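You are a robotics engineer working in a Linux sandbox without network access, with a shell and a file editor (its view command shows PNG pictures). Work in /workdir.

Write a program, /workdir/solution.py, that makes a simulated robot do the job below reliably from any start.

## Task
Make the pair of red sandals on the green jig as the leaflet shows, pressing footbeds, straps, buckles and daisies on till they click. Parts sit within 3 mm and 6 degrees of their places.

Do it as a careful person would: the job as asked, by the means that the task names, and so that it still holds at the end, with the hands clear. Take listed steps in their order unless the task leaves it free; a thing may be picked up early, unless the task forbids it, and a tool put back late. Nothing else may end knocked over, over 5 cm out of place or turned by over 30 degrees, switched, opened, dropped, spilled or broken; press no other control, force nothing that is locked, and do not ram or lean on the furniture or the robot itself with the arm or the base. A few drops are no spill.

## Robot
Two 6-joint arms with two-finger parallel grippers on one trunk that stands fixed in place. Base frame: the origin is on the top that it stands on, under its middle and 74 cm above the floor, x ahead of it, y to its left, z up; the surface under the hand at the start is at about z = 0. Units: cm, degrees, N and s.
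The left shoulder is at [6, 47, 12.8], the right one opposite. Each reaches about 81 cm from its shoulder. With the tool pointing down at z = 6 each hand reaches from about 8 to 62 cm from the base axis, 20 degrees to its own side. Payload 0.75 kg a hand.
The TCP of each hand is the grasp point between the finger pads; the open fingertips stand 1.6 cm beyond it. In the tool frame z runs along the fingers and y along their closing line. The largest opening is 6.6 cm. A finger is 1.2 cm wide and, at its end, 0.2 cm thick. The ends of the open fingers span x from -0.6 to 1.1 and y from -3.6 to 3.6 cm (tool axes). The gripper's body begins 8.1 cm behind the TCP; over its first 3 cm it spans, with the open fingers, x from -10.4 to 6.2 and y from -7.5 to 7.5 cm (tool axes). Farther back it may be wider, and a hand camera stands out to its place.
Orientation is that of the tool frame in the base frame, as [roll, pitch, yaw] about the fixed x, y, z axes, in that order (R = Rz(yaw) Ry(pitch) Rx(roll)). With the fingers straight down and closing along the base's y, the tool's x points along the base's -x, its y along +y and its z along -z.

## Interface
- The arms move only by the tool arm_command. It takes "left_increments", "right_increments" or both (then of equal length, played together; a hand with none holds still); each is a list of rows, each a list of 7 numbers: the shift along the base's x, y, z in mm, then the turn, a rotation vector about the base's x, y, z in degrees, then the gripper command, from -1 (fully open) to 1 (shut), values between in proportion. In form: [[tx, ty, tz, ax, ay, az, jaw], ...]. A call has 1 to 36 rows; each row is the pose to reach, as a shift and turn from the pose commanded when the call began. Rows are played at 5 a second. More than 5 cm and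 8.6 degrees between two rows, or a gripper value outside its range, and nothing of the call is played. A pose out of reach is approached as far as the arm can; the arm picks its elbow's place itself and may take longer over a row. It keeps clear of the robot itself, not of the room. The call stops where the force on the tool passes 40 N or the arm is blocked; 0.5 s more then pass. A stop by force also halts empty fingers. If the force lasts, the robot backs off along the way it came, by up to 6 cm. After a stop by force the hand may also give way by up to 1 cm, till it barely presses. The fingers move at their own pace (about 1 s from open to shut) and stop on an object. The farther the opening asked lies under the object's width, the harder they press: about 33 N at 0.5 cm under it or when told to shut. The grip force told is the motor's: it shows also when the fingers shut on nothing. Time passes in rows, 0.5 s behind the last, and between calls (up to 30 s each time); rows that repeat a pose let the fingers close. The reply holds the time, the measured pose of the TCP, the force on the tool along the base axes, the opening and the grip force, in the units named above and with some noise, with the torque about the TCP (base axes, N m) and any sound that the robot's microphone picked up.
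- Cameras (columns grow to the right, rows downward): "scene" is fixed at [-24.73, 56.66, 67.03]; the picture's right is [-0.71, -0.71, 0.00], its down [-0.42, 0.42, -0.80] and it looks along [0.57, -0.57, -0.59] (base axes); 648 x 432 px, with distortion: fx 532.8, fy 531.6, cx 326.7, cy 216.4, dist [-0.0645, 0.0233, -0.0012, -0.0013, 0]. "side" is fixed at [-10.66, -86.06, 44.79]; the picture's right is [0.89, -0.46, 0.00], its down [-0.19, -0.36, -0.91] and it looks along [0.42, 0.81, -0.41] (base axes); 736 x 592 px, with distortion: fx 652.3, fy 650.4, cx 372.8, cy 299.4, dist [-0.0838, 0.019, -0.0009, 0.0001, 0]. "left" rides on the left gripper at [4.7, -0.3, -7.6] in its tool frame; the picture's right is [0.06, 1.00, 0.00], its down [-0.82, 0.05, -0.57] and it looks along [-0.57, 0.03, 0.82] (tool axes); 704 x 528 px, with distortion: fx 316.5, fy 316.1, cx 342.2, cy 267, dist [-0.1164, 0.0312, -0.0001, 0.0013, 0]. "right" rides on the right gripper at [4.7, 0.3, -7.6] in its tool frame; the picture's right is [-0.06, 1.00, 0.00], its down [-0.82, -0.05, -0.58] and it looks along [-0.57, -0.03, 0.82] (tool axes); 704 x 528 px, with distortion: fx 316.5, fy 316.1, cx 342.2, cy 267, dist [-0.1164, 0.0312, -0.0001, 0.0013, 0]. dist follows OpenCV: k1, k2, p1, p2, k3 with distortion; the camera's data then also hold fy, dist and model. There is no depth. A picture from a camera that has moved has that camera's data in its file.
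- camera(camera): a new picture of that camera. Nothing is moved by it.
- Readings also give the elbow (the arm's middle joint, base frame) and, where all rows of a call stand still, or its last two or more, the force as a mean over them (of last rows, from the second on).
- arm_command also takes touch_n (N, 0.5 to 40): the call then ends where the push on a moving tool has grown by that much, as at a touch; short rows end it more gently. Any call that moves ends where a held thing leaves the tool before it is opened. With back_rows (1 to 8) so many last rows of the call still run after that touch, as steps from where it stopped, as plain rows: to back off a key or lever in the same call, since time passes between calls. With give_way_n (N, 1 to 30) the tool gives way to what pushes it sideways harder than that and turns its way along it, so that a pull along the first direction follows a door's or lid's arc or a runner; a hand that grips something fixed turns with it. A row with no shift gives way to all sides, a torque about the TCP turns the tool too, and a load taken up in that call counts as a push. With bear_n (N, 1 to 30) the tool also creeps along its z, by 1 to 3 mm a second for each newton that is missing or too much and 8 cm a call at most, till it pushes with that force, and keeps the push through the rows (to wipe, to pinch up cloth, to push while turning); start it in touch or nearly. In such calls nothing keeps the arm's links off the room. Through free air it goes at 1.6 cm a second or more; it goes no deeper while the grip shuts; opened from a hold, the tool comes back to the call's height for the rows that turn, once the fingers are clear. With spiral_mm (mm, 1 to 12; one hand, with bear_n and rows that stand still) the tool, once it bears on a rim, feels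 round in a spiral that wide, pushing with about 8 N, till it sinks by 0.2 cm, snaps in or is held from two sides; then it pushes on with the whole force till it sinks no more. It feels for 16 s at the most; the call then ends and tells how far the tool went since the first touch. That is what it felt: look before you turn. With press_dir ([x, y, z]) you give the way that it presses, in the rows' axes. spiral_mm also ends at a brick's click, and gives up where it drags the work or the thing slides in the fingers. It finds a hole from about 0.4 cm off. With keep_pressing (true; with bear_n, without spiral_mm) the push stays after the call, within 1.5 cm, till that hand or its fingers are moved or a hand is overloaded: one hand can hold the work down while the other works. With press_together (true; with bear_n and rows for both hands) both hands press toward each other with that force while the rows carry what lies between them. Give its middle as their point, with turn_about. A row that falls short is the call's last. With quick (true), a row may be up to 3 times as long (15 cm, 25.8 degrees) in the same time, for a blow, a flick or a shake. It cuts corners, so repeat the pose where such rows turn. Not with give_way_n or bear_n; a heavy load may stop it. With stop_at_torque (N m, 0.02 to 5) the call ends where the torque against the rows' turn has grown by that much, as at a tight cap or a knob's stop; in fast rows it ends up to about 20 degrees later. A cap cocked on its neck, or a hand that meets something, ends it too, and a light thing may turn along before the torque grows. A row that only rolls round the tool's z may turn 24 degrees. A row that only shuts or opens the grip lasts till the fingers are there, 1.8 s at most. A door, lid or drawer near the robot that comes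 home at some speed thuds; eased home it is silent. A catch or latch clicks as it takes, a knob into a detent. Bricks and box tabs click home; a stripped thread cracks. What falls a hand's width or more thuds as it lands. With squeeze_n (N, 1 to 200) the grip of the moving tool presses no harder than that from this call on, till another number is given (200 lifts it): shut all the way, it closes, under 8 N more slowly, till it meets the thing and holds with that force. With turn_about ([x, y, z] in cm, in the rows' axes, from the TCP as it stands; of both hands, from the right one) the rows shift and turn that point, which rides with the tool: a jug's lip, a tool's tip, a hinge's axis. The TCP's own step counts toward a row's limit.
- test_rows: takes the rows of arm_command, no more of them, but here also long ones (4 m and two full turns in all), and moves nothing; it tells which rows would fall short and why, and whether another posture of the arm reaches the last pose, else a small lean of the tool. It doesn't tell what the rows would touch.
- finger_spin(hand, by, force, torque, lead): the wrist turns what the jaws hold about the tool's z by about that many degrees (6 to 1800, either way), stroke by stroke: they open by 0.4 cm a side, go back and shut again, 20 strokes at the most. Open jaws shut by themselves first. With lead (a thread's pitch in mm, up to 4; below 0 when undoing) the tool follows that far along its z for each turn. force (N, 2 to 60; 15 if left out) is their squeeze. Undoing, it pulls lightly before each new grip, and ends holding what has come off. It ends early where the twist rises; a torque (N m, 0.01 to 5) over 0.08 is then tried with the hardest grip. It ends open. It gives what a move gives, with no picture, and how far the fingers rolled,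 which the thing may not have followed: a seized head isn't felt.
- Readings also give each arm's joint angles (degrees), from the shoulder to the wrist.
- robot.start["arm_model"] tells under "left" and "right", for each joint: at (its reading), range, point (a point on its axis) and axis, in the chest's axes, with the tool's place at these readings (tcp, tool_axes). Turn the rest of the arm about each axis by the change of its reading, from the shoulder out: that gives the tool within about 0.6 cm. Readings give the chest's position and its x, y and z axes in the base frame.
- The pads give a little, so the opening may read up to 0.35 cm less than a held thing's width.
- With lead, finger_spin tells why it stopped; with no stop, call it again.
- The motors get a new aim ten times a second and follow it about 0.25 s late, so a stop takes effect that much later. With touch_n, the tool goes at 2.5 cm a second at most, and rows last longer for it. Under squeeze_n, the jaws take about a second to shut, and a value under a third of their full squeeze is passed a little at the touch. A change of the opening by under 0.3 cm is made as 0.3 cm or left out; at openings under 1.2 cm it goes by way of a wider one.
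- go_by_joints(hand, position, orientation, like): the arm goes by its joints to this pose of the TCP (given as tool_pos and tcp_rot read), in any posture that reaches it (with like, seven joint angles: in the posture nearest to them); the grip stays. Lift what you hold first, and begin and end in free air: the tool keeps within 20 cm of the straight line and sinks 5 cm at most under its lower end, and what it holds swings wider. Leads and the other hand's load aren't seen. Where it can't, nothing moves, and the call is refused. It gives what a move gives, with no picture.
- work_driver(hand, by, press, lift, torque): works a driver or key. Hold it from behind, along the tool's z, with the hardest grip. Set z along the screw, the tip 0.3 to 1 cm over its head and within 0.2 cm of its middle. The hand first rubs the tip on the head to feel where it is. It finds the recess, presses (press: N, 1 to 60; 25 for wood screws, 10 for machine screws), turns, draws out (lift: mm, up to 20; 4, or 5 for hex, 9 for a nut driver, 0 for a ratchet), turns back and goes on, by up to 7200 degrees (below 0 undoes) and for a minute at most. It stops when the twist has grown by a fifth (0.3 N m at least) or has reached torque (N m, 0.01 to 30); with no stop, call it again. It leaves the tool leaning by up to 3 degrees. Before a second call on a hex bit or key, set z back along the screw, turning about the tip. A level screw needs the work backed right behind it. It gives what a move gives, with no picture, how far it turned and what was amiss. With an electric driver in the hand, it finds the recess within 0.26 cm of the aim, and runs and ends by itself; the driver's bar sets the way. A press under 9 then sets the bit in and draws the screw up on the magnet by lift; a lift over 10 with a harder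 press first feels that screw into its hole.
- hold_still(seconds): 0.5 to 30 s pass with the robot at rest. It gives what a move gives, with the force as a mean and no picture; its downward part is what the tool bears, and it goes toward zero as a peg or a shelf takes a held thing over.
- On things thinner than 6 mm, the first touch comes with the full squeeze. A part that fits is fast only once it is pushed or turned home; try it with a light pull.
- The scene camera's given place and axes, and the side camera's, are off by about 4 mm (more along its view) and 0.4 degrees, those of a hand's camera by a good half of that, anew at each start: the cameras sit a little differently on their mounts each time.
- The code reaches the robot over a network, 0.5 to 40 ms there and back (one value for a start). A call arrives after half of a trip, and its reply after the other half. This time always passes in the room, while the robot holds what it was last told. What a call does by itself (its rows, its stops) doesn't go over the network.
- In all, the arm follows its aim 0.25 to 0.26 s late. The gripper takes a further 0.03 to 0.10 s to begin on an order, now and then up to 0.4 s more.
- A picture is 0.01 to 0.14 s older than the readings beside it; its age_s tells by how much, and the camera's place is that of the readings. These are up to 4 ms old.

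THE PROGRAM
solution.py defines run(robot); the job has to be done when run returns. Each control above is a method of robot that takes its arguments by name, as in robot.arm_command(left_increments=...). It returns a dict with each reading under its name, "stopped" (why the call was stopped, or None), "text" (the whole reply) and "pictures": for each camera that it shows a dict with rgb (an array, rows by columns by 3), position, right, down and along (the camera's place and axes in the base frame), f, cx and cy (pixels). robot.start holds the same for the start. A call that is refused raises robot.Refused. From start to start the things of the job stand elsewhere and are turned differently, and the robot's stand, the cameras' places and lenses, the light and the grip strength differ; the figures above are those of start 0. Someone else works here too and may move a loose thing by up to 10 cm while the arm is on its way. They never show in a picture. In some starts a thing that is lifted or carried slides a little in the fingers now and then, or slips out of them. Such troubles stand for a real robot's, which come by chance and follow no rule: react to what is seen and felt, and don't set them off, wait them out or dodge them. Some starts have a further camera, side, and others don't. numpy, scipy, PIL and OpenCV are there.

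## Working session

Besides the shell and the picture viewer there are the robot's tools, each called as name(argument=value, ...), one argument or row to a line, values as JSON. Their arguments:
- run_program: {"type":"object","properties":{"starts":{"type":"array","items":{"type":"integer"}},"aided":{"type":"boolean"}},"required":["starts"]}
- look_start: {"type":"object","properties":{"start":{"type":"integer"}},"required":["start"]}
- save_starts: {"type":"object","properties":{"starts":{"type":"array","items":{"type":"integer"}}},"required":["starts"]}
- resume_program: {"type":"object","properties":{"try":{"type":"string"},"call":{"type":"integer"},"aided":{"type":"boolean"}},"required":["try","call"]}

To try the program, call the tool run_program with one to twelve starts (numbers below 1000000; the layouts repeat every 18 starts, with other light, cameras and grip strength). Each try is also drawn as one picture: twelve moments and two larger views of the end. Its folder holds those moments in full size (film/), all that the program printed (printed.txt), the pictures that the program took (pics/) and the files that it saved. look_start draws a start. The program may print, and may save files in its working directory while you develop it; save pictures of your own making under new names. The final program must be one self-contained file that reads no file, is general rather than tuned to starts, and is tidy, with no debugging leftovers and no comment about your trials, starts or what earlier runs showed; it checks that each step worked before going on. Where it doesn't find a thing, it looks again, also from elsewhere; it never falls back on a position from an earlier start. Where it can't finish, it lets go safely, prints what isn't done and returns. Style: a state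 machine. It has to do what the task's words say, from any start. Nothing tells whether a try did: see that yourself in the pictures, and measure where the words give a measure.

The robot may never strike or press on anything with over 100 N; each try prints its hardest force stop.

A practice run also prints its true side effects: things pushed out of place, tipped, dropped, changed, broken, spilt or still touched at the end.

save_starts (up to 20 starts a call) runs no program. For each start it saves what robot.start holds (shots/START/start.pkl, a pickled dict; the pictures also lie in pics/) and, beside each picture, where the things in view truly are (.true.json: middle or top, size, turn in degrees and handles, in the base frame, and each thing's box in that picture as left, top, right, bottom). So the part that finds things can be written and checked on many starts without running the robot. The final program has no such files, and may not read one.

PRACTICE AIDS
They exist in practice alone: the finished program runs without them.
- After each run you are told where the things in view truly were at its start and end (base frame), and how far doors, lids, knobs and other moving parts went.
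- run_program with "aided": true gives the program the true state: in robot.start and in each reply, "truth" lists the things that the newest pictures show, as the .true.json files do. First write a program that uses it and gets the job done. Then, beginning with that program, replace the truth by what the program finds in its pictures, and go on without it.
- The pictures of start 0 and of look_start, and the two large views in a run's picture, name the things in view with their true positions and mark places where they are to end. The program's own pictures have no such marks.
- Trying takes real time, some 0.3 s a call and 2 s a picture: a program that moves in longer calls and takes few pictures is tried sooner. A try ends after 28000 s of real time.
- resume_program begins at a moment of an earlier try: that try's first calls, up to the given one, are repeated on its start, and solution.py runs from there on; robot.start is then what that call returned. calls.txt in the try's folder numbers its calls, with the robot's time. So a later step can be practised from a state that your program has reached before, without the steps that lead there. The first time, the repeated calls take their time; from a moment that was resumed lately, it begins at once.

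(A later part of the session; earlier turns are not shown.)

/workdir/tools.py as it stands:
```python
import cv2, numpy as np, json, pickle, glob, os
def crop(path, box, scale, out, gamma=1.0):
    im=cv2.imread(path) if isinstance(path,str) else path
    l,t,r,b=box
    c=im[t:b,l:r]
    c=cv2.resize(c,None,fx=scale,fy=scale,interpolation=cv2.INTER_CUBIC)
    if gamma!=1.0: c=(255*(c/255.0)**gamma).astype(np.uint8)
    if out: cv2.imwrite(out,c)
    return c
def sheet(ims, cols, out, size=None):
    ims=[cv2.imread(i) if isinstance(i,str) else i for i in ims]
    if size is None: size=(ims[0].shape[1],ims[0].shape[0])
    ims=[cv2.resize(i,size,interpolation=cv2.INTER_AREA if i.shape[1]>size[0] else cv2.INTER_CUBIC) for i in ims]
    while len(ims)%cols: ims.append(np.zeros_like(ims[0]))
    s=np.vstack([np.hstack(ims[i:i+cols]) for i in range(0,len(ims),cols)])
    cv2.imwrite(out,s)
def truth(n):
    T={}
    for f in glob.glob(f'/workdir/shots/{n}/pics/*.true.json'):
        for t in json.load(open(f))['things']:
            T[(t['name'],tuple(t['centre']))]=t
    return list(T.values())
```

View /workdir/tmp/a.png

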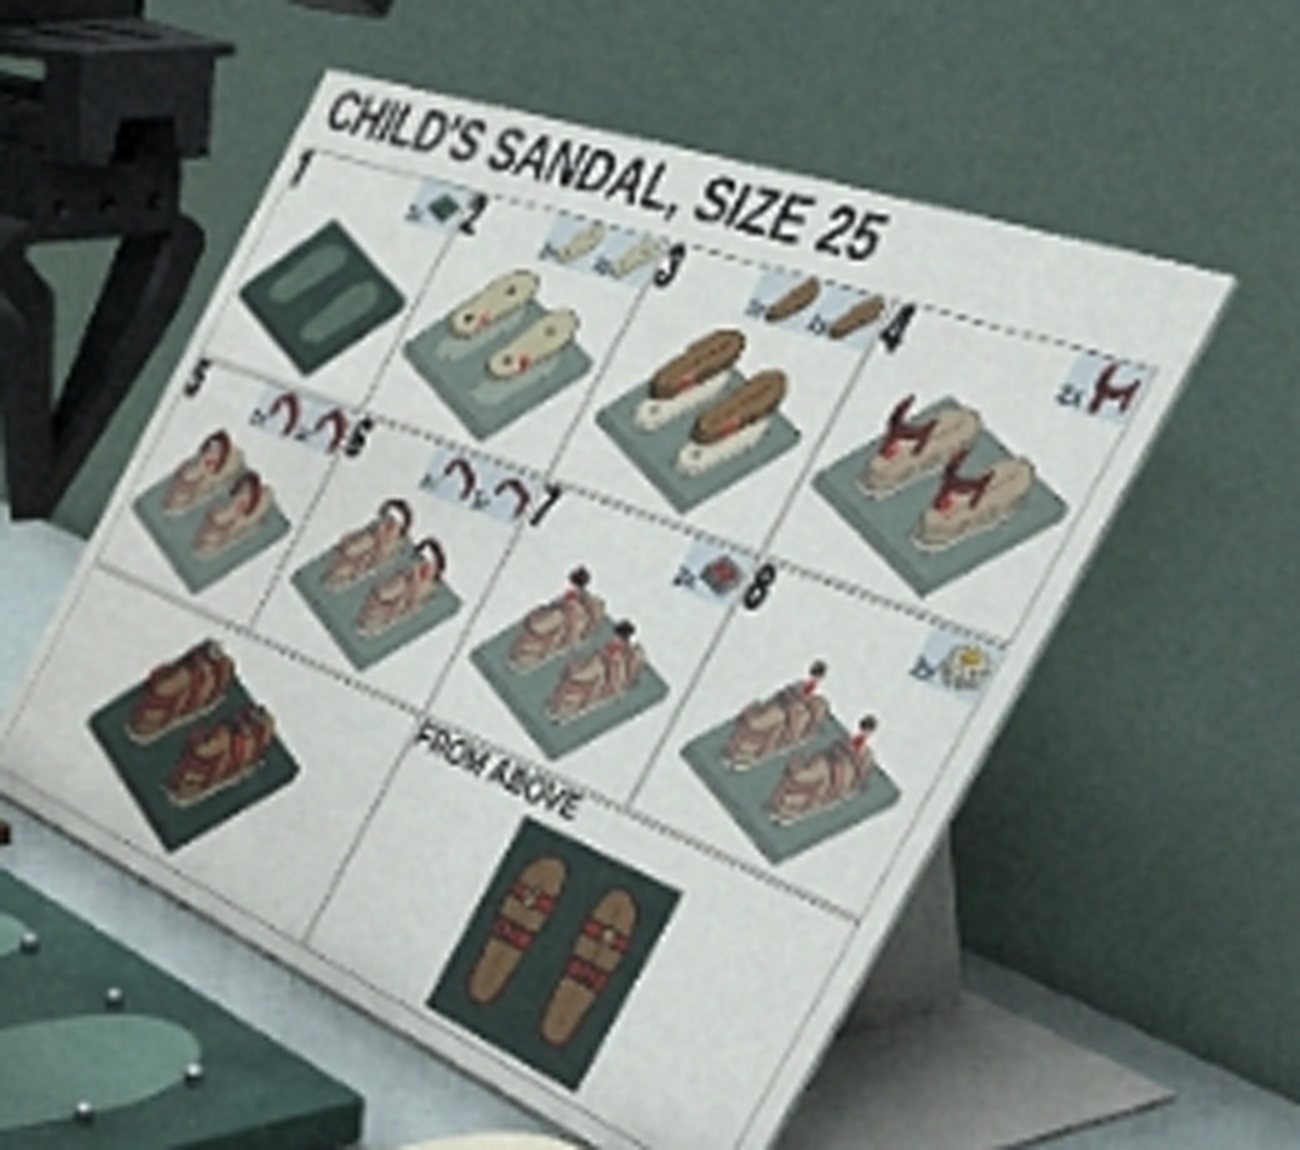

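View /workdir/tmp/b.png

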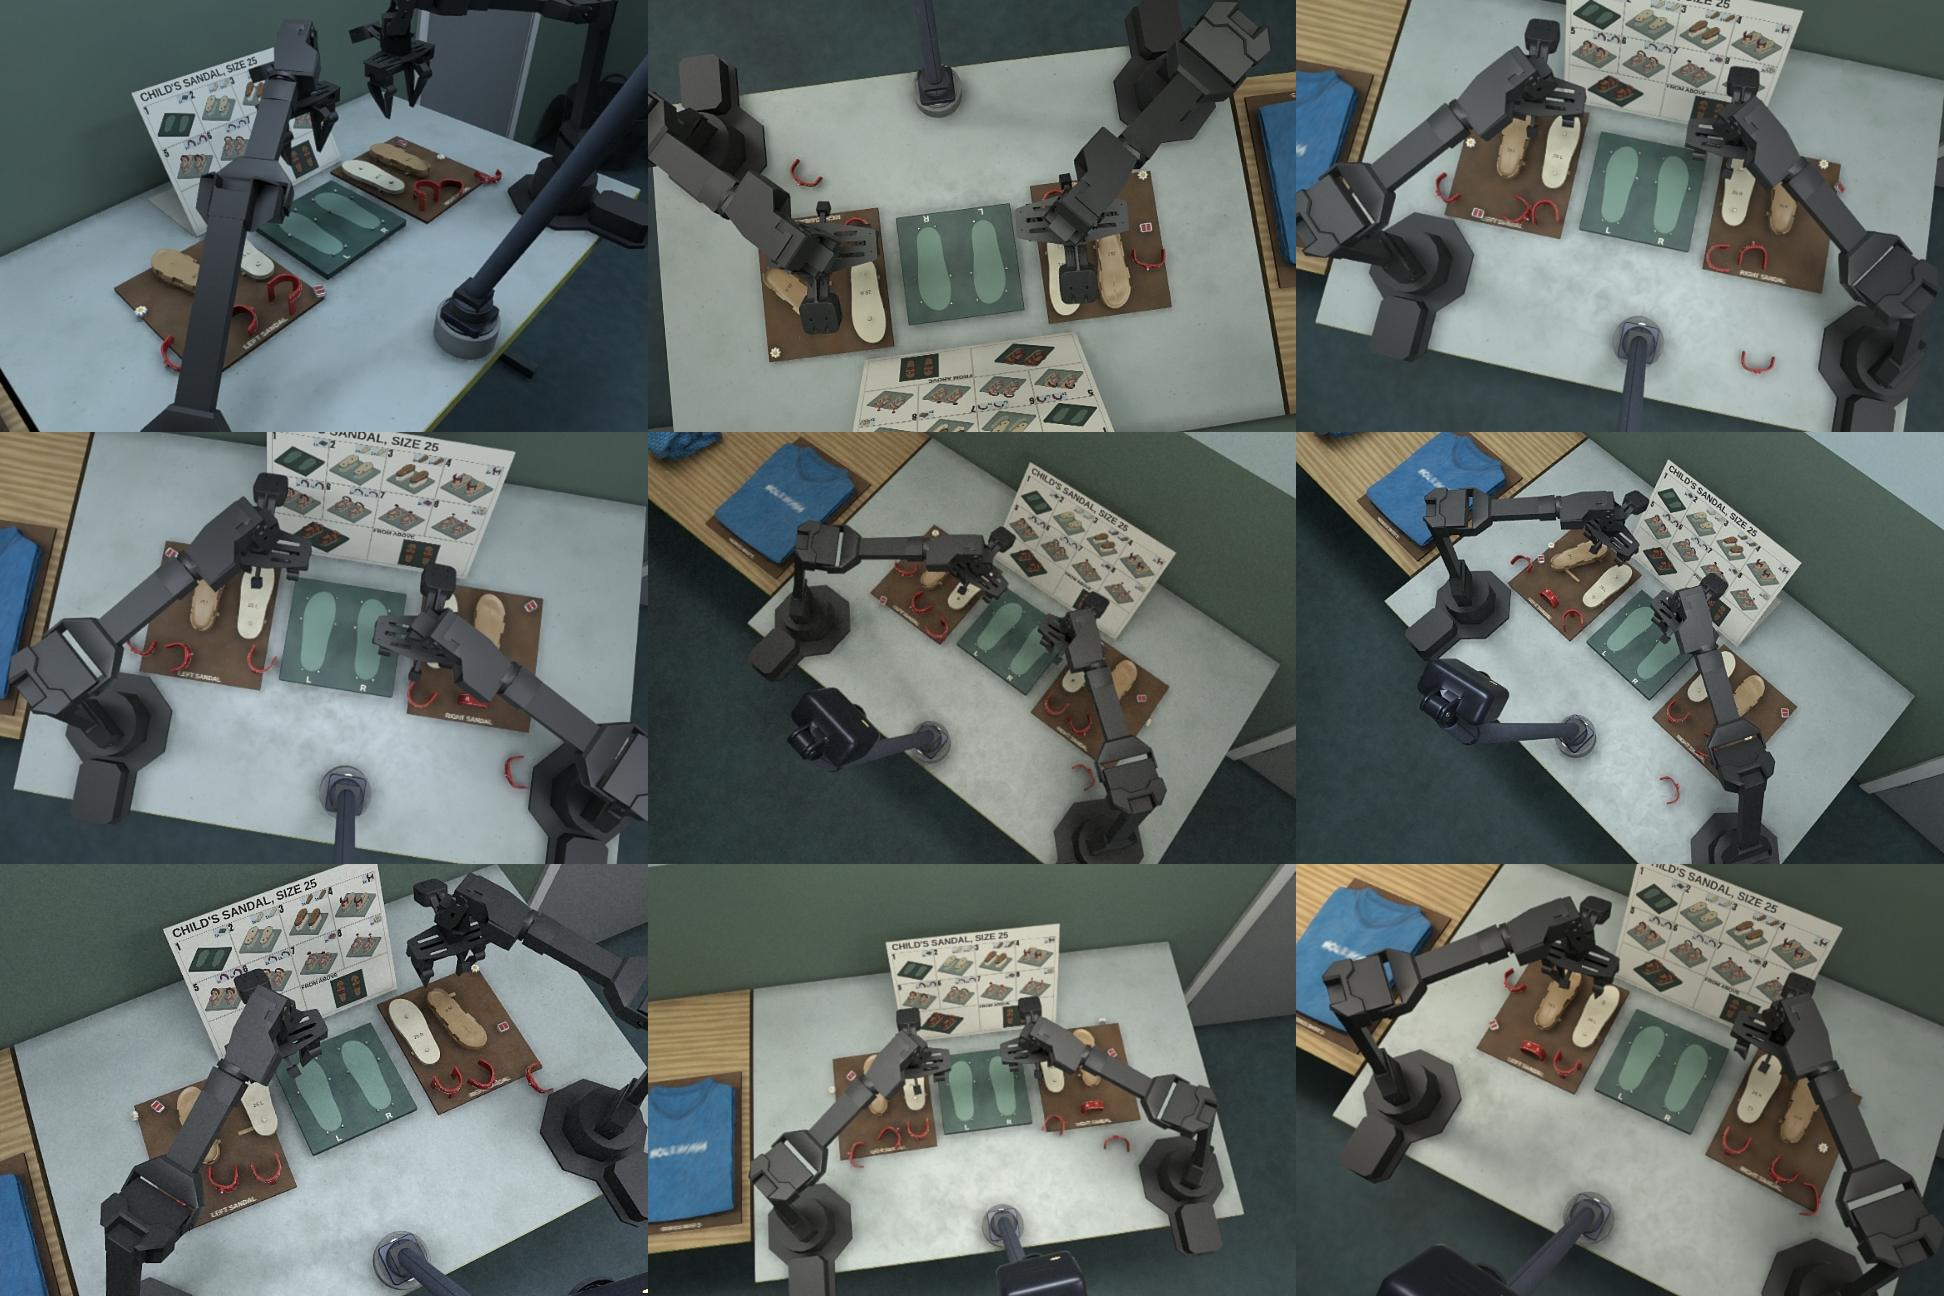

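```bash
cd /workdir; python3 -c "
from tools import *
import collections
D=collections.defaultdict(list)
for n in range(18):
    T=truth(n)
    jig=[t for t in T if t['name']=='sandal jig'][0]
    for t in T:
        nm=t['name']
        if nm in('heel strap','buckle','daisy button'): nm=('left ' if t['centre'][1]>jig['centre'][1] else 'right ')+nm
        D[nm].append((n,t))
for nm in sorted(D):
    print(nm)
    print('  '+' | '.join(f\"{n}: {t['centre'][0]},{t['centre'][1]},{t['centre'][2]} y{t['yaw']:.0f} t{t['tilt']}\" for n,t in D[nm]))
for n in range(18):
    s=pickle.load(open(f'shots/{n}/start.pkl','rb'))
    print(n,'side' in s,s['scene']['position'].round(0),s['scene']['rgb'].shape,s['scene']['f'],s['left']['rgb'].shape,s['left']['f'],s['right']['f'],s['left_tool_pos'],s['right_tool_pos'],s['chest position'])
"
python3 -c "
from tools import *
sheet([f'shots/{i}/pics/000_scene.png' for i in range(9,18)],3,'tmp/b.png')"
```

```text
left buckle
  0: 23.2,10.1,1.2 y-27 t0 | 1: 33.2,38.1,1.2 y-90 t0 | 2: 18.7,37.8,1.2 y-94 t0 | 3: 42.2,43.0,1.2 y65 t0 | 4: 22.2,35.2,1.2 y-163 t0 | 5: 28.6,43.6,1.2 y-130 t0 | 6: 47.0,31.1,1.2 y27 t0 | 7: 43.7,34.2,1.2 y134 t0 | 8: 28.5,39.1,1.2 y52 t0 | 9: 17.6,39.0,1.2 y-50 t0 | 10: 39.5,41.4,1.2 y91 t0 | 11: 28.0,46.0,1.0 y-92 t33 | 12: 22.5,34.9,1.2 y104 t0 | 13: 25.0,44.9,1.2 y-152 t0 | 14: 41.2,38.7,1.2 y123 t0 | 15: 42.1,41.5,1.2 y34 t0 | 16: 38.2,37.3,1.2 y-92 t0 | 17: 40.6,35.3,1.2 y-101 t0
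left child footbed
  0: 42.2,24.4,2.4 y-78 t0 | 1: 39.9,29.8,2.4 y-90 t0 | 2: 35.2,33.7,2.4 y-90 t0 | 3: 35.2,33.7,2.4 y-90 t0 | 4: 40.2,28.7,2.4 y-90 t0 | 5: 36.3,36.2,2.4 y-112 t0 | 6: 39.2,24.6,2.4 y-92 t0 | 7: 40.0,27.6,2.4 y-89 t0 | 8: 40.2,28.7,2.4 y-90 t0 | 9: 36.2,35.7,2.4 y99 t0 | 10: 35.2,33.7,2.4 y-90 t0 | 11: 34.9,34.2,2.4 y-91 t0 | 12: 40.2,23.7,2.4 y-90 t0 | 13: 35.2,33.7,2.4 y-90 t0 | 14: 40.2,28.7,2.4 y-90 t0 | 15: 35.2,33.7,2.4 y-90 t0 | 16: 40.2,28.7,2.4 y-90 t0 | 17: 39.5,29.4,2.4 y-87 t0
left child outsole
  0: 40.2,14.0,2.3 y-90 t0 | 1: 39.9,20.1,2.3 y-90 t0 | 2: 35.2,24.0,2.3 y-90 t0 | 3: 35.2,24.0,2.3 y-90 t0 | 4: 40.2,19.0,2.3 y-90 t0 | 5: 35.2,24.0,2.3 y-90 t0 | 6: 40.0,12.1,2.3 y-93 t0 | 7: 40.2,17.9,2.3 y-89 t0 | 8: 40.2,19.0,2.3 y-90 t0 | 9: 35.2,24.0,2.3 y-90 t0 | 10: 35.2,24.0,2.3 y-90 t0 | 11: 34.8,24.5,2.3 y-91 t0 | 12: 40.2,14.0,2.3 y-90 t0 | 13: 35.2,24.0,2.3 y-90 t0 | 14: 40.2,19.0,2.3 y-90 t0 | 15: 35.2,24.0,2.3 y-90 t0 | 16: 40.2,19.0,2.3 y-90 t0 | 17: 40.0,19.7,2.3 y-87 t0
left daisy button
  0: 40.9,34.6,1.3 y-117 t0 | 1: 22.5,39.3,1.3 y175 t0 | 2: 33.2,43.2,1.3 y102 t0 | 3: 38.2,42.6,1.3 y-96 t0 | 4: 47.6,37.5,1.3 y75 t0 | 5: 33.6,44.8,1.3 y-136 t0 | 6: 47.1,36.1,1.0 y-29 t45 | 7: 40.7,39.7,0.9 y14 t32 | 9: 40.5,43.5,1.3 y129 t0 | 10: 43.0,44.0,1.3 y-93 t0 | 11: 43.9,44.6,1.3 y115 t0 | 12: 22.5,25.8,1.3 y-47 t0 | 13: 17.3,42.9,1.3 y-165 t0 | 14: 37.2,36.1,1.3 y160 t0 | 15: 37.9,46.2,1.0 y-175 t90 | 16: 44.3,38.7,1.3 y114 t0 | 17: 47.0,39.6,1.3 y-59 t0
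left heel strap
  0: 25.3,15.4,3.1 y5 t0 | 1: 25.9,20.1,3.1 y-90 t0 | 2: 21.5,23.7,3.1 y107 t0 | 3: 22.5,20.7,2.9 y-107 t11 | 4: 24.1,16.9,3.1 y-15 t0 | 5: 21.1,22.8,3.1 y141 t0 | 6: 24.9,15.5,3.1 y-92 t0 | 7: 26.2,17.6,3.1 y-89 t0 | 8: 26.2,19.0,3.1 y-90 t0 | 9: 21.2,24.0,3.1 y-90 t0 | 10: 21.2,24.0,3.1 y-90 t0 | 11: 20.8,24.7,3.1 y-91 t0 | 12: 26.7,9.5,2.9 y-109 t11 | 13: 20.8,21.9,3.1 y13 t0 | 14: 26.2,19.0,3.1 y-90 t0 | 15: 22.3,23.9,3.1 y179 t0 | 16: 24.8,19.4,3.1 y-1 t0 | 17: 25.2,19.5,3.1 y93 t0
left instep strap
  0: 27.1,23.7,1.9 y22 t90 | 1: 26.7,29.0,1.9 y-123 t90 | 2: 20.6,29.4,1.9 y-19 t90 | 3: 21.3,36.9,1.9 y25 t90 | 4: 27.3,26.6,1.9 y-113 t90 | 5: 21.5,32.5,3.4 y-90 t0 | 6: 27.2,24.0,1.9 y-112 t90 | 7: 25.9,24.7,1.9 y53 t90 | 8: 26.5,27.5,3.4 y-90 t0 | 9: 21.5,32.5,3.4 y-90 t0 | 10: 21.9,35.2,1.9 y157 t90 | 11: 21.2,33.2,3.4 y-91 t0 | 12: 26.5,22.5,3.4 y-90 t0 | 13: 21.5,32.5,3.4 y-90 t0 | 14: 26.4,25.0,1.9 y-9 t90 | 15: 21.5,32.5,3.4 y-90 t0 | 16: 26.5,27.5,3.4 y-90 t0 | 17: 27.4,25.4,1.9 y11 t90
left sandal board
  1: 35.7,28.6,0.8 y-90 t0 | 3: 31.0,32.5,0.8 y-90 t0 | 5: 31.0,32.5,0.8 y-90 t0 | 8: 36.0,27.5,0.8 y-90 t0 | 9: 31.0,32.5,0.8 y-90 t0 | 10: 31.0,32.5,0.8 y-90 t0 | 13: 31.0,32.5,0.8 y-90 t0 | 16: 36.0,27.5,0.8 y-90 t0 | 17: 35.3,28.0,0.8 y-87 t0
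left toe strap
  0: 28.6,35.8,1.3 y-175 t112 | 1: 39.7,37.6,1.6 y83 t90 | 2: 22.0,46.1,1.3 y-132 t91 | 3: 22.2,45.9,1.3 y-106 t86 | 4: 33.2,36.6,1.6 y-62 t90 | 5: 24.4,46.3,1.4 y100 t90 | 6: 25.8,32.8,2.9 y-92 t0 | 7: 22.3,34.3,1.5 y172 t80 | 8: 39.8,40.8,1.3 y-119 t90 | 9: 35.8,46.4,1.3 y131 t93 | 10: 24.4,46.1,1.4 y104 t90 | 11: 37.7,41.4,1.6 y-40 t90 | 12: 28.0,31.9,1.6 y-33 t90 | 13: 42.0,40.0,1.6 y178 t90 | 14: 26.5,36.3,2.9 y-90 t0 | 15: 29.2,45.2,1.5 y54 t81 | 16: 22.7,34.3,1.6 y-86 t90 | 17: 29.0,37.7,1.6 y6 t90
right buckle
  0: 45.9,-42.1,1.2 y-173 t0 | 2: 39.7,-35.3,1.1 y56 t30 | 3: 42.8,-32.3,1.2 y129 t0 | 4: 42.5,-35.7,1.2 y130 t0 | 5: 41.2,-33.6,1.2 y-140 t0 | 6: 33.5,-42.0,1.2 y-90 t0 | 7: 41.1,-36.1,1.2 y19 t0 | 8: 48.9,-38.4,1.2 y-27 t0 | 9: 42.0,-31.8,1.2 y-48 t0 | 10: 28.1,-35.9,0.9 y81 t22 | 11: 30.0,-35.7,0.9 y13 t38 | 12: 41.0,-42.2,1.2 y-46 t0 | 13: 40.0,-35.2,1.2 y-74 t0 | 14: 44.7,-34.5,1.2 y167 t0 | 15: 32.8,-35.9,0.9 y89 t23 | 16: 47.0,-39.8,1.2 y44 t0 | 17: 21.5,-25.7,1.0 y0 t32
right child footbed
  0: 40.2,-33.7,2.4 y-90 t0 | 1: 37.4,-32.0,2.3 y-44 t6 | 2: 35.2,-23.7,2.4 y-90 t0 | 3: 35.2,-23.7,2.4 y-90 t0 | 4: 40.2,-28.7,2.4 y-90 t0 | 5: 35.2,-23.7,2.4 y-90 t0 | 6: 39.0,-33.0,2.4 y101 t0 | 7: 40.2,-28.7,2.4 y-90 t0 | 8: 39.7,-30.4,2.4 y-93 t0 | 9: 35.2,-23.7,2.4 y-90 t0 | 10: 35.2,-23.7,2.4 y-90 t0 | 11: 35.2,-23.7,2.4 y-90 t0 | 12: 40.2,-33.7,2.4 y-90 t0 | 13: 35.1,-25.9,2.4 y-91 t0 | 14: 40.2,-28.7,2.4 y-90 t0 | 15: 35.2,-23.7,2.4 y-90 t0 | 16: 40.2,-28.7,2.4 y-90 t0 | 17: 40.2,-28.7,2.4 y-90 t0
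right child outsole
  0: 40.2,-24.0,2.3 y-90 t0 | 1: 40.2,-19.0,2.3 y-90 t0 | 2: 35.2,-14.0,2.3 y-90 t0 | 3: 35.2,-14.0,2.3 y-90 t0 | 4: 40.2,-19.0,2.3 y-90 t0 | 5: 35.2,-14.0,2.3 y-90 t0 | 6: 40.2,-24.0,2.3 y-90 t0 | 7: 40.2,-19.0,2.3 y-90 t0 | 8: 40.2,-20.8,2.3 y-93 t0 | 9: 35.2,-14.0,2.3 y-90 t0 | 10: 35.2,-14.0,2.3 y-90 t0 | 11: 35.2,-14.0,2.3 y-90 t0 | 12: 40.2,-24.0,2.3 y-90 t0 | 13: 35.2,-16.2,2.3 y-91 t0 | 14: 40.2,-19.0,2.3 y-90 t0 | 15: 35.2,-14.0,2.3 y-90 t0 | 16: 40.2,-19.0,2.3 y-90 t0 | 17: 41.2,-19.5,2.3 y-89 t0
right daisy button
  0: 34.8,-43.0,1.3 y73 t0 | 1: 48.2,-38.3,1.3 y-48 t0 | 2: 44.0,-31.1,1.3 y-107 t0 | 3: 29.0,-31.2,1.3 y36 t0 | 4: 38.4,-40.7,0.9 y-178 t74 | 5: 29.7,-31.0,1.3 y-118 t0 | 6: 48.9,-44.0,1.3 y-103 t0 | 7: 51.2,-35.6,1.0 y85 t90 | 8: 34.2,-37.8,1.3 y-149 t0 | 9: 17.9,-20.5,1.3 y76 t0 | 10: 41.6,-32.0,1.3 y-39 t0 | 11: 36.2,-36.0,0.5 y83 t0 | 12: 22.4,-45.7,0.9 y-65 t37 | 13: 32.9,-34.4,1.3 y51 t0 | 14: 53.6,-37.2,0.5 y168 t0 | 15: 43.6,-29.8,1.3 y1 t0 | 16: 22.6,-24.2,1.3 y35 t0 | 17: 37.4,-34.3,1.3 y14 t0
right heel strap
  0: 26.7,-24.7,3.1 y87 t0 | 1: 26.2,-19.0,3.1 y-90 t0 | 2: 19.4,-12.1,3.1 y-171 t0 | 3: 20.8,-11.3,3.1 y-119 t0 | 4: 26.2,-19.0,3.1 y-90 t0 | 5: 21.2,-14.0,3.1 y-90 t0 | 6: 26.2,-24.0,3.1 y-90 t0 | 7: 23.3,-16.7,2.7 y66 t11 | 8: 26.2,-20.1,3.1 y-93 t0 | 9: 21.2,-14.0,3.1 y-90 t0 | 10: 20.1,-13.5,3.1 y-70 t0 | 11: 21.2,-14.0,3.1 y-90 t0 | 12: 26.2,-24.0,3.1 y-90 t0 | 13: 20.9,-13.6,3.1 y114 t0 | 14: 26.2,-19.0,3.1 y-90 t0 | 15: 21.2,-14.0,3.1 y-90 t0 | 16: 25.4,-16.6,2.9 y-43 t11 | 17: 26.2,-19.0,3.1 y-90 t0
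right instep strap
  0: 25.0,-33.0,1.9 y18 t90 | 1: 26.5,-27.5,3.4 y-90 t0 | 2: 21.9,-19.5,1.9 y91 t90 | 3: 21.5,-22.5,3.4 y-90 t0 | 4: 26.8,-27.3,1.9 y-41 t90 | 5: 21.0,-25.4,1.9 y15 t90 | 6: 25.0,-32.2,1.9 y-56 t90 | 7: 26.5,-27.5,3.4 y-90 t0 | 8: 25.3,-31.7,1.9 y-106 t90 | 9: 21.5,-22.5,3.4 y-90 t0 | 10: 21.5,-22.5,3.4 y-90 t0 | 11: 22.2,-21.1,1.9 y-42 t90 | 12: 26.5,-32.5,3.4 y-90 t0 | 13: 21.4,-24.5,3.4 y-91 t0 | 14: 26.5,-27.5,3.4 y-90 t0 | 15: 21.5,-22.5,3.4 y-90 t0 | 16: 26.5,-27.5,3.4 y-90 t0 | 17: 26.5,-27.5,3.4 y-90 t0
right sandal board
  0: 36.0,-32.5,0.8 y-90 t0 | 1: 36.0,-27.5,0.8 y-90 t0 | 2: 31.0,-22.5,0.8 y-90 t0 | 4: 36.0,-27.5,0.8 y-90 t0 | 6: 36.0,-32.5,0.8 y-90 t0 | 7: 36.0,-27.5,0.8 y-90 t0 | 8: 35.6,-29.1,0.8 y-93 t0 | 11: 31.0,-22.5,0.8 y-90 t0 | 12: 36.0,-32.5,0.8 y-90 t0 | 14: 36.0,-27.5,0.8 y-90 t0 | 15: 31.0,-22.5,0.8 y-90 t0
right toe strap
  0: 21.4,-43.9,1.3 y-116 t95 | 1: 13.7,-29.3,0.8 y45 t90 | 2: 0.4,-24.3,0.8 y-89 t90 | 3: 8.6,-32.9,0.8 y-167 t90 | 4: 17.5,-35.3,0.8 y65 t90 | 5: 7.3,-25.6,0.8 y58 t90 | 6: 20.1,-41.9,1.3 y178 t90 | 7: 16.8,-32.4,0.8 y76 t90 | 8: 22.7,-39.2,1.6 y17 t90 | 9: 17.0,-33.4,1.1 y-62 t102 | 10: 15.1,-29.3,0.9 y84 t86 | 11: 9.7,-29.5,0.8 y103 t90 | 12: 6.8,-32.2,0.8 y-124 t90 | 13: 16.3,-26.7,1.4 y-97 t116 | 14: 16.8,-34.3,0.8 y82 t90 | 15: 11.4,-29.6,0.8 y57 t90 | 16: 22.5,-38.3,1.5 y-165 t82 | 17: 25.0,-36.1,1.6 y38 t90
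sandal jig
  0: 35.5,-5.0,1.3 y-90 t0 | 1: 35.4,0.0,1.3 y-90 t0 | 2: 30.4,5.0,1.3 y-90 t0 | 3: 30.4,5.0,1.3 y-90 t0 | 4: 35.4,0.0,1.3 y-90 t0 | 5: 30.4,5.0,1.3 y-90 t0 | 6: 35.4,-5.0,1.3 y-90 t0 | 7: 35.4,0.0,1.3 y-90 t0 | 8: 35.4,0.0,1.3 y-90 t0 | 9: 30.4,5.0,1.3 y-90 t0 | 10: 30.4,5.0,1.3 y-90 t0 | 11: 30.4,5.0,1.3 y-90 t0 | 12: 31.8,-6.2,1.3 y173 t0 | 13: 30.4,5.0,1.3 y-90 t0 | 14: 33.8,-0.8,1.3 y9 t0 | 15: 30.4,5.0,1.3 y-90 t0 | 16: 34.3,1.4,1.3 y85 t0 | 17: 32.4,-0.2,1.3 y-164 t0Traceback (most recent call last):
  File "<string>", line 17, in <module>
    print(n,'side' in s,s['scene']['position'].round(0),s['scene']['rgb'].shape,s['scene']['f'],s['left']['rgb'].shape,s['left']['f'],s['right']['f'],s['left_tool_pos'],s['right_tool_pos'],s['chest position'])
                        ~^^^^^^^^^
KeyError: 'scene'
```

View /workdir/tmp/b.png

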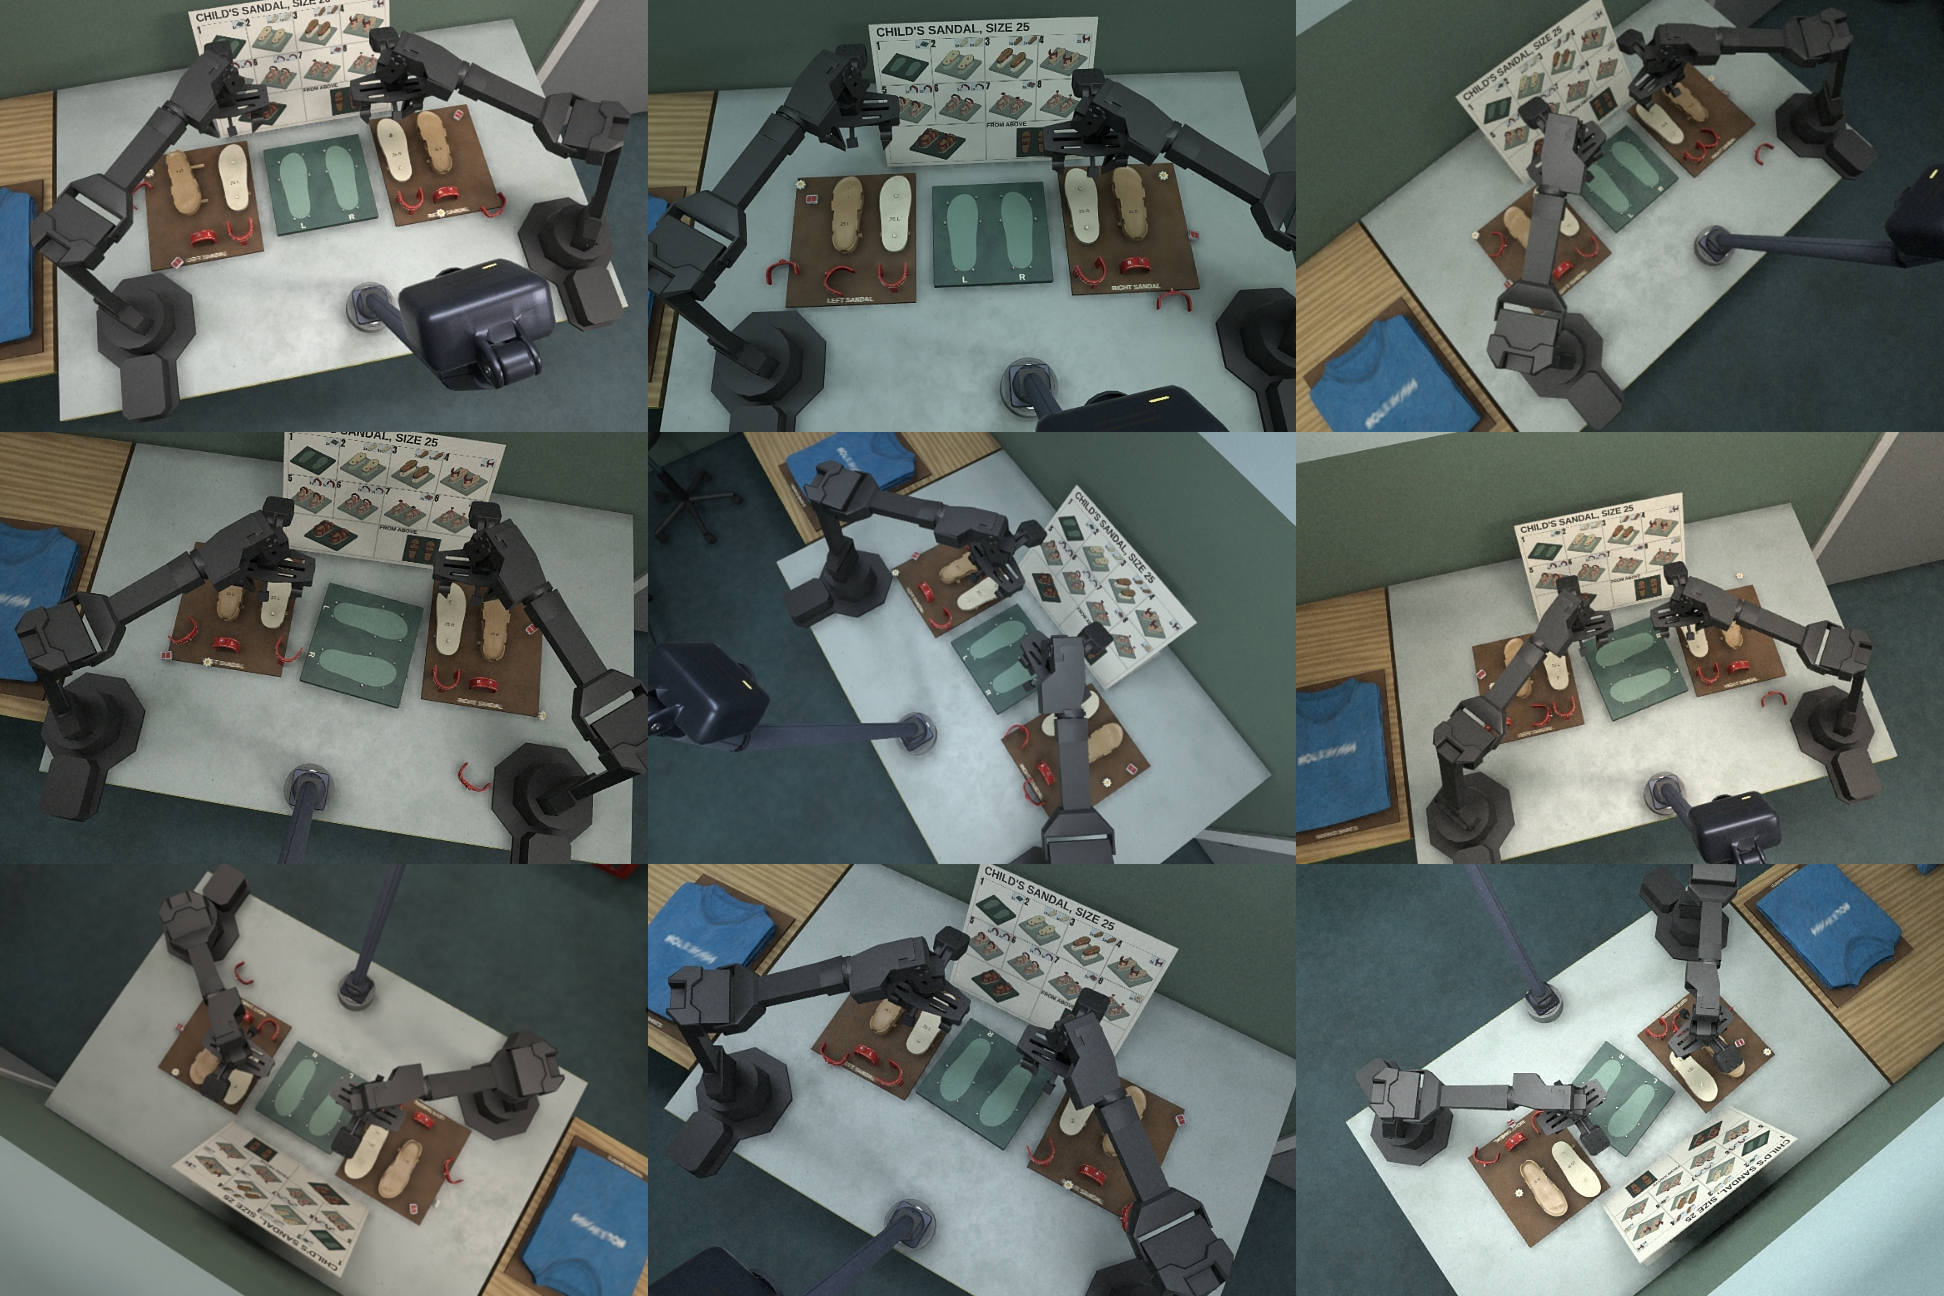

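```bash
cd /workdir; python3 -c "
from tools import *
for n in range(18):
    s=pickle.load(open(f'shots/{n}/start.pkl','rb')); P=s['pictures']
    print(n,list(P),P['scene']['position'].round(0),P['scene']['rgb'].shape,P['scene']['f'],P['left']['rgb'].shape,P['left']['f'],P['right']['f'],P['left']['dist'],s['left_tool_pos'],s['right_tool_pos'],s['chest position'], P['side']['position'].round(0) if 'side' in P else '')
"
```

```text
0 ['scene', 'right', 'left', 'side'] [-25.  57.  67.] (432, 648, 3) 532.8 (528, 704, 3) 316.5 316.5 [-1.164e-01  3.120e-02 -1.000e-04  1.300e-03  0.000e+00] [35.15, 2.61, 21.3] [30.32, -18.09, 24.73] [-0.0, 0.02, 12.8] [-11. -86.  45.]
1 ['scene', 'right', 'left', 'side'] [ 38.   2. 111.] (432, 648, 3) 547.9 (528, 704, 3) 316.5 316.5 [-1.164e-01  3.120e-02 -1.000e-04  1.300e-03  0.000e+00] [31.23, 16.5, 27.98] [31.06, -16.83, 27.69] [0.01, 0.0, 12.8] [-8. 80. 49.]
2 ['scene', 'right', 'left', 'side'] [  6.   4. 113.] (432, 648, 3) 547.9 (528, 704, 3) 316.5 316.5 [-1.164e-01  3.120e-02 -1.000e-04  1.300e-03  0.000e+00] [34.12, 24.11, 25.66] [34.42, -7.57, 21.34] [-0.0, -0.01, 12.81] [-34. -63.  54.]
3 ['scene', 'right', 'left', 'side'] [ 13.   6. 111.] (432, 648, 3) 547.9 (528, 704, 3) 316.5 316.5 [-1.164e-01  3.120e-02 -1.000e-04  1.300e-03  0.000e+00] [36.93, 19.29, 21.48] [27.83, -7.52, 21.43] [0.01, -0.01, 12.79] [-1. 94. 40.]
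4 ['scene', 'right', 'left', 'side'] [-12. -23. 139.] (432, 648, 3) 547.9 (528, 704, 3) 316.5 316.5 [-1.164e-01  3.120e-02 -1.000e-04  1.300e-03  0.000e+00] [33.16, 11.87, 21.43] [32.0, -14.72, 21.5] [0.0, 0.01, 12.8] [63. 82. 39.]
5 ['scene', 'right', 'left', 'side'] [-13. -28. 136.] (432, 648, 3) 547.9 (528, 704, 3) 316.5 316.5 [-1.164e-01  3.120e-02 -1.000e-04  1.300e-03  0.000e+00] [35.1, 22.58, 21.52] [28.25, -5.84, 26.51] [-0.02, -0.01, 12.81] [-16. 123.  59.]
6 ['scene', 'right', 'left', 'side'] [ -1.  14. 105.] (432, 648, 3) 547.9 (528, 704, 3) 316.5 316.5 [-1.164e-01  3.120e-02 -1.000e-04  1.300e-03  0.000e+00] [34.55, 6.77, 23.68] [40.74, -26.62, 21.51] [-0.01, -0.0, 12.81] [  22. -130.   42.]
7 ['scene', 'right', 'left', 'side'] [ -8.   8. 139.] (432, 648, 3) 547.9 (528, 704, 3) 316.5 316.5 [-1.164e-01  3.120e-02 -1.000e-04  1.300e-03  0.000e+00] [31.75, 15.41, 26.24] [33.45, -11.09, 21.44] [-0.01, -0.01, 12.79] [ -7. 120.  42.]
8 ['scene', 'right', 'left', 'side'] [ -3.  -9. 108.] (432, 648, 3) 512.0 (528, 704, 3) 316.5 316.5 [-1.164e-01  3.120e-02 -1.000e-04  1.300e-03  0.000e+00] [36.94, 19.34, 21.52] [37.75, -17.55, 21.48] [0.02, -0.0, 12.79] [  1. -88.  34.]
9 ['scene', 'right', 'left', 'side'] [-16.  13. 106.] (432, 648, 3) 495.1 (528, 704, 3) 316.5 316.5 [-1.164e-01  3.120e-02 -1.000e-04  1.300e-03  0.000e+00] [35.97, 21.13, 21.54] [33.85, -9.81, 21.46] [0.02, -0.01, 12.8] [-7. 89. 57.]
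10 ['scene', 'right', 'left', 'side'] [-11.   9. 102.] (432, 648, 3) 547.9 (528, 704, 3) 316.5 316.5 [-1.164e-01  3.120e-02 -1.000e-04  1.300e-03  0.000e+00] [40.06, 27.34, 21.56] [33.5, -10.82, 21.41] [0.0, 0.0, 12.81] [-35. -55.  49.]
11 ['scene', 'right', 'left', 'side'] [  1.  31. 104.] (432, 648, 3) 402.8 (528, 704, 3) 316.5 316.5 [-1.164e-01  3.120e-02 -1.000e-04  1.300e-03  0.000e+00] [29.43, 19.65, 30.15] [34.0, -9.38, 21.39] [0.02, -0.01, 12.8] [53. 89. 45.]
12 ['scene', 'right', 'left', 'side'] [  0.  -2. 109.] (432, 648, 3) 524.2 (528, 704, 3) 316.5 316.5 [-1.164e-01  3.120e-02 -1.000e-04  1.300e-03  0.000e+00] [33.37, 11.42, 21.55] [38.18, -22.41, 21.61] [0.0, 0.01, 12.79] [-13. -84.  54.]
13 ['scene', 'right', 'left', 'side'] [  4. -21. 106.] (432, 648, 3) 420.6 (528, 704, 3) 316.5 316.5 [-1.164e-01  3.120e-02 -1.000e-04  1.300e-03  0.000e+00] [31.54, 15.87, 24.43] [27.13, -9.83, 26.82] [-0.01, -0.0, 12.8] [38. 94. 41.]
14 ['scene', 'right', 'left', 'side'] [-12.  15. 138.] (432, 648, 3) 547.9 (528, 704, 3) 316.5 316.5 [-1.164e-01  3.120e-02 -1.000e-04  1.300e-03  0.000e+00] [33.35, 11.37, 24.35] [33.22, -11.84, 21.54] [-0.01, -0.01, 12.78] [ 7. 90. 33.]
15 ['scene', 'right', 'left', 'side'] [ 48.  21. 142.] (432, 648, 3) 547.9 (528, 704, 3) 316.5 316.5 [-1.164e-01  3.120e-02 -1.000e-04  1.300e-03  0.000e+00] [30.19, 18.34, 28.12] [34.09, -9.25, 25.33] [-0.0, 0.0, 12.8] [-30.  70.  52.]
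16 ['scene', 'right', 'left', 'side'] [  2. -13. 106.] (432, 648, 3) 503.8 (528, 704, 3) 316.5 316.5 [-1.164e-01  3.120e-02 -1.000e-04  1.300e-03  0.000e+00] [32.6, 13.44, 25.15] [33.09, -12.22, 25.42] [-0.02, -0.0, 12.81] [ 10. -88.  40.]
17 ['scene', 'right', 'left', 'side'] [ 56. -16. 141.] (432, 648, 3) 547.9 (528, 704, 3) 316.5 316.5 [-1.164e-01  3.120e-02 -1.000e-04  1.300e-03  0.000e+00] [36.6, 20.02, 21.6] [33.3, -11.67, 21.59] [-0.0, -0.0, 12.8] [ 8. 84. 48.]
```

save_starts(
  starts=[18,19,20,30,32,1018,5000],
)

```text
shots/18: start.pkl, pics/000_scene.true.json, pics/000_right.true.json, pics/000_left.true.json, pics/000_side.true.json
shots/19: start.pkl, pics/000_scene.true.json, pics/000_right.true.json, pics/000_left.true.json, pics/000_side.true.json
shots/20: start.pkl, pics/000_scene.true.json, pics/000_right.true.json, pics/000_left.true.json, pics/000_side.true.json
shots/30: start.pkl, pics/000_scene.true.json, pics/000_right.true.json, pics/000_left.true.json, pics/000_side.true.json
shots/32: start.pkl, pics/000_scene.true.json, pics/000_right.true.json, pics/000_left.true.json, pics/000_side.true.json
shots/1018: start.pkl, pics/000_scene.true.json, pics/000_right.true.json, pics/000_left.true.json, pics/000_side.true.json
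shots/5000: start.pkl, pics/000_scene.true.json, pics/000_right.true.json, pics/000_left.true.json, pics/000_side.true.json
```

look_start(
  start=14,
)

```text
t: 0.0
left_tool_pos: [33.35, 11.37, 24.35]
left_tcp_rot: [179.3, -0.6, 179.7]
left_wrist_force: [0.5, -0.5, -0.3]
left_ft_torque: [0.04, 0.02, -0.01]
left_opening: 6.59
left_gripper_force: 0.1
left_joint angles: [52.5, 19.6, 0.0, 60.2, 0.1, 101.1, 52.1]
left_elbow: [15.6, 34.61, 39.1]
right_tool_pos: [33.22, -11.84, 21.54]
right_tcp_rot: [-179.3, -0.5, -179.7]
right_wrist_force: [-0.7, 0.0, 0.9]
right_ft_torque: [-0.02, 0.07, -0.03]
right_opening: 6.59
right_gripper_force: 0.1
right_joint angles: [52.2, 17.8, 0.0, 68.4, 0.0, 94.7, 52.0]
right_elbow: [15.09, -35.3, 39.51]
chest position: [-0.01, -0.01, 12.78]
chest axes: [[1.0, 0.0, 0.0], [0.0, 1.0, 0.0], [0.0, 0.0, 1.0]]
pictures: runs/003_start14/pics/000_scene.png, runs/003_start14/pics/000_right.png, runs/003_start14/pics/000_left.png, runs/003_start14/pics/000_side.png
```

```bash
cd /workdir; python3 -c "
from tools import *
for a,b in ((0,18),(1,19),(2,20),(12,30),(14,32),(1018%18,1018),(5000%18,5000)):
    A=sorted(truth(a),key=lambda t:(t['name'],t['centre'][1]));B=sorted(truth(b),key=lambda t:(t['name'],t['centre'][1]))
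    sa={(t['name'],tuple(t['centre']),t['yaw'],t['tilt']) for t in A}; sb={(t['name'],tuple(t['centre']),t['yaw'],t['tilt']) for t in B}
    print(a,b,len(sa&sb),sorted(sa-sb),sorted(sb-sa))
    s=pickle.load(open(f'shots/{b}/start.pkl','rb')); P=s['pictures']
    print(b,list(P),P['scene']['position'].round(0),P['scene']['rgb'].shape,P['scene']['f'],P['left']['rgb'].shape,P['left']['f'],P['right']['f'],P['left']['dist'],s['left_tool_pos'],s['right_tool_pos'],s['chest position'], P['side']['position'].round(0) if 'side' in P else '')
sheet(['runs/003_start14/pics/000_%s.png'%c for c in ('scene','side','left','right')],2,'tmp/b.png',(900,675))
"; ls runs runs/*
```

```text
0 18 15 [('sandal jig', (35.5, -5.0, 1.3), -90.0, 0)] [('sandal jig', (35.4, -5.0, 1.3), -90.0, 0)]
18 ['scene', 'right', 'left', 'side'] [-22.  -6. 137.] (432, 648, 3) 547.9 (528, 704, 3) 316.5 316.5 [-1.164e-01  3.120e-02 -1.000e-04  1.300e-03  0.000e+00] [27.88, 7.34, 26.83] [29.25, -19.79, 27.31] [0.01, -0.0, 12.76] [ -1. -90.  45.]
1 19 14 [('daisy button', (22.5, 39.3, 1.3), 175.0, 0), ('right sandal board', (36.0, -27.5, 0.8), -90.0, 0)] [('buckle', (33.5, -37.0, 1.2), -90.0, 0), ('daisy button', (22.5, 39.2, 1.3), 175.0, 0)]
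19 ['scene', 'right', 'left', 'side'] [ 44.  25. 143.] (432, 648, 3) 526.1 (528, 704, 3) 316.5 316.5 [-1.164e-01  3.120e-02 -1.000e-04  1.300e-03  0.000e+00] [33.15, 11.97, 24.91] [32.53, -13.85, 26.11] [0.02, -0.01, 12.81] [  4. -85.  44.]
2 20 16 [] []
20 ['scene', 'right', 'left', 'side'] [-15.   8. 108.] (432, 648, 3) 547.9 (528, 704, 3) 316.5 316.5 [-1.164e-01  3.120e-02 -1.000e-04  1.300e-03  0.000e+00] [29.25, 19.89, 26.75] [33.29, -11.57, 21.47] [0.0, 0.01, 12.8] [-1. 94. 51.]
12 30 15 [('right sandal board', (36.0, -32.5, 0.8), -90.0, 0)] [('left sandal board', (36.0, 22.5, 0.8), -90.0, 0)]
30 ['scene', 'right', 'left', 'side'] [  2. -20. 108.] (432, 648, 3) 465.9 (528, 704, 3) 316.5 316.5 [-1.164e-01  3.120e-02 -1.000e-04  1.300e-03  0.000e+00] [33.61, 10.85, 26.34] [30.1, -18.45, 27.33] [0.01, 0.01, 12.79] [ 56. -87.  52.]
14 32 13 [('daisy button', (53.6, -37.2, 0.5), 168.0, 0), ('left instep strap', (26.4, 25.0, 1.9), -9.0, 90), ('right sandal board', (36.0, -27.5, 0.8), -90.0, 0)] [('daisy button', (53.6, -37.1, 0.5), 168.0, 0), ('left instep strap', (26.4, 25.1, 1.9), -9.0, 90), ('left sandal board', (36.0, 27.5, 0.8), -90.0, 0)]
32 ['scene', 'right', 'left', 'side'] [ 52. -25. 143.] (432, 648, 3) 524.9 (528, 704, 3) 316.5 316.5 [-1.164e-01  3.120e-02 -1.000e-04  1.300e-03  0.000e+00] [32.51, 13.52, 21.61] [32.3, -14.17, 25.03] [0.01, 0.01, 12.81] [  3. -84.  44.]
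10 1018 15 [('left sandal board', (31.0, 32.5, 0.8), -90.0, 0)] [('right sandal board', (31.0, -22.5, 0.8), -90.0, 0)]
1018 ['scene', 'right', 'left', 'side'] [ 52.  47. 135.] (432, 648, 3) 530.6 (528, 704, 3) 316.5 316.5 [-1.164e-01  3.120e-02 -1.000e-04  1.300e-03  0.000e+00] [30.54, 17.85, 24.98] [34.56, -6.89, 21.38] [0.03, -0.03, 12.81] [ 4. 91. 45.]
14 5000 16 [] []
5000 ['scene', 'right', 'left', 'side'] [ 21.  15. 110.] (432, 648, 3) 461.1 (528, 704, 3) 316.5 316.5 [-1.164e-01  3.120e-02 -1.000e-04  1.300e-03  0.000e+00] [33.07, 12.28, 25.9] [32.06, -14.68, 21.62] [-0.01, -0.01, 12.79] [ 4. 85. 48.]
runs:
003_start14

runs/003_start14:
pics
```

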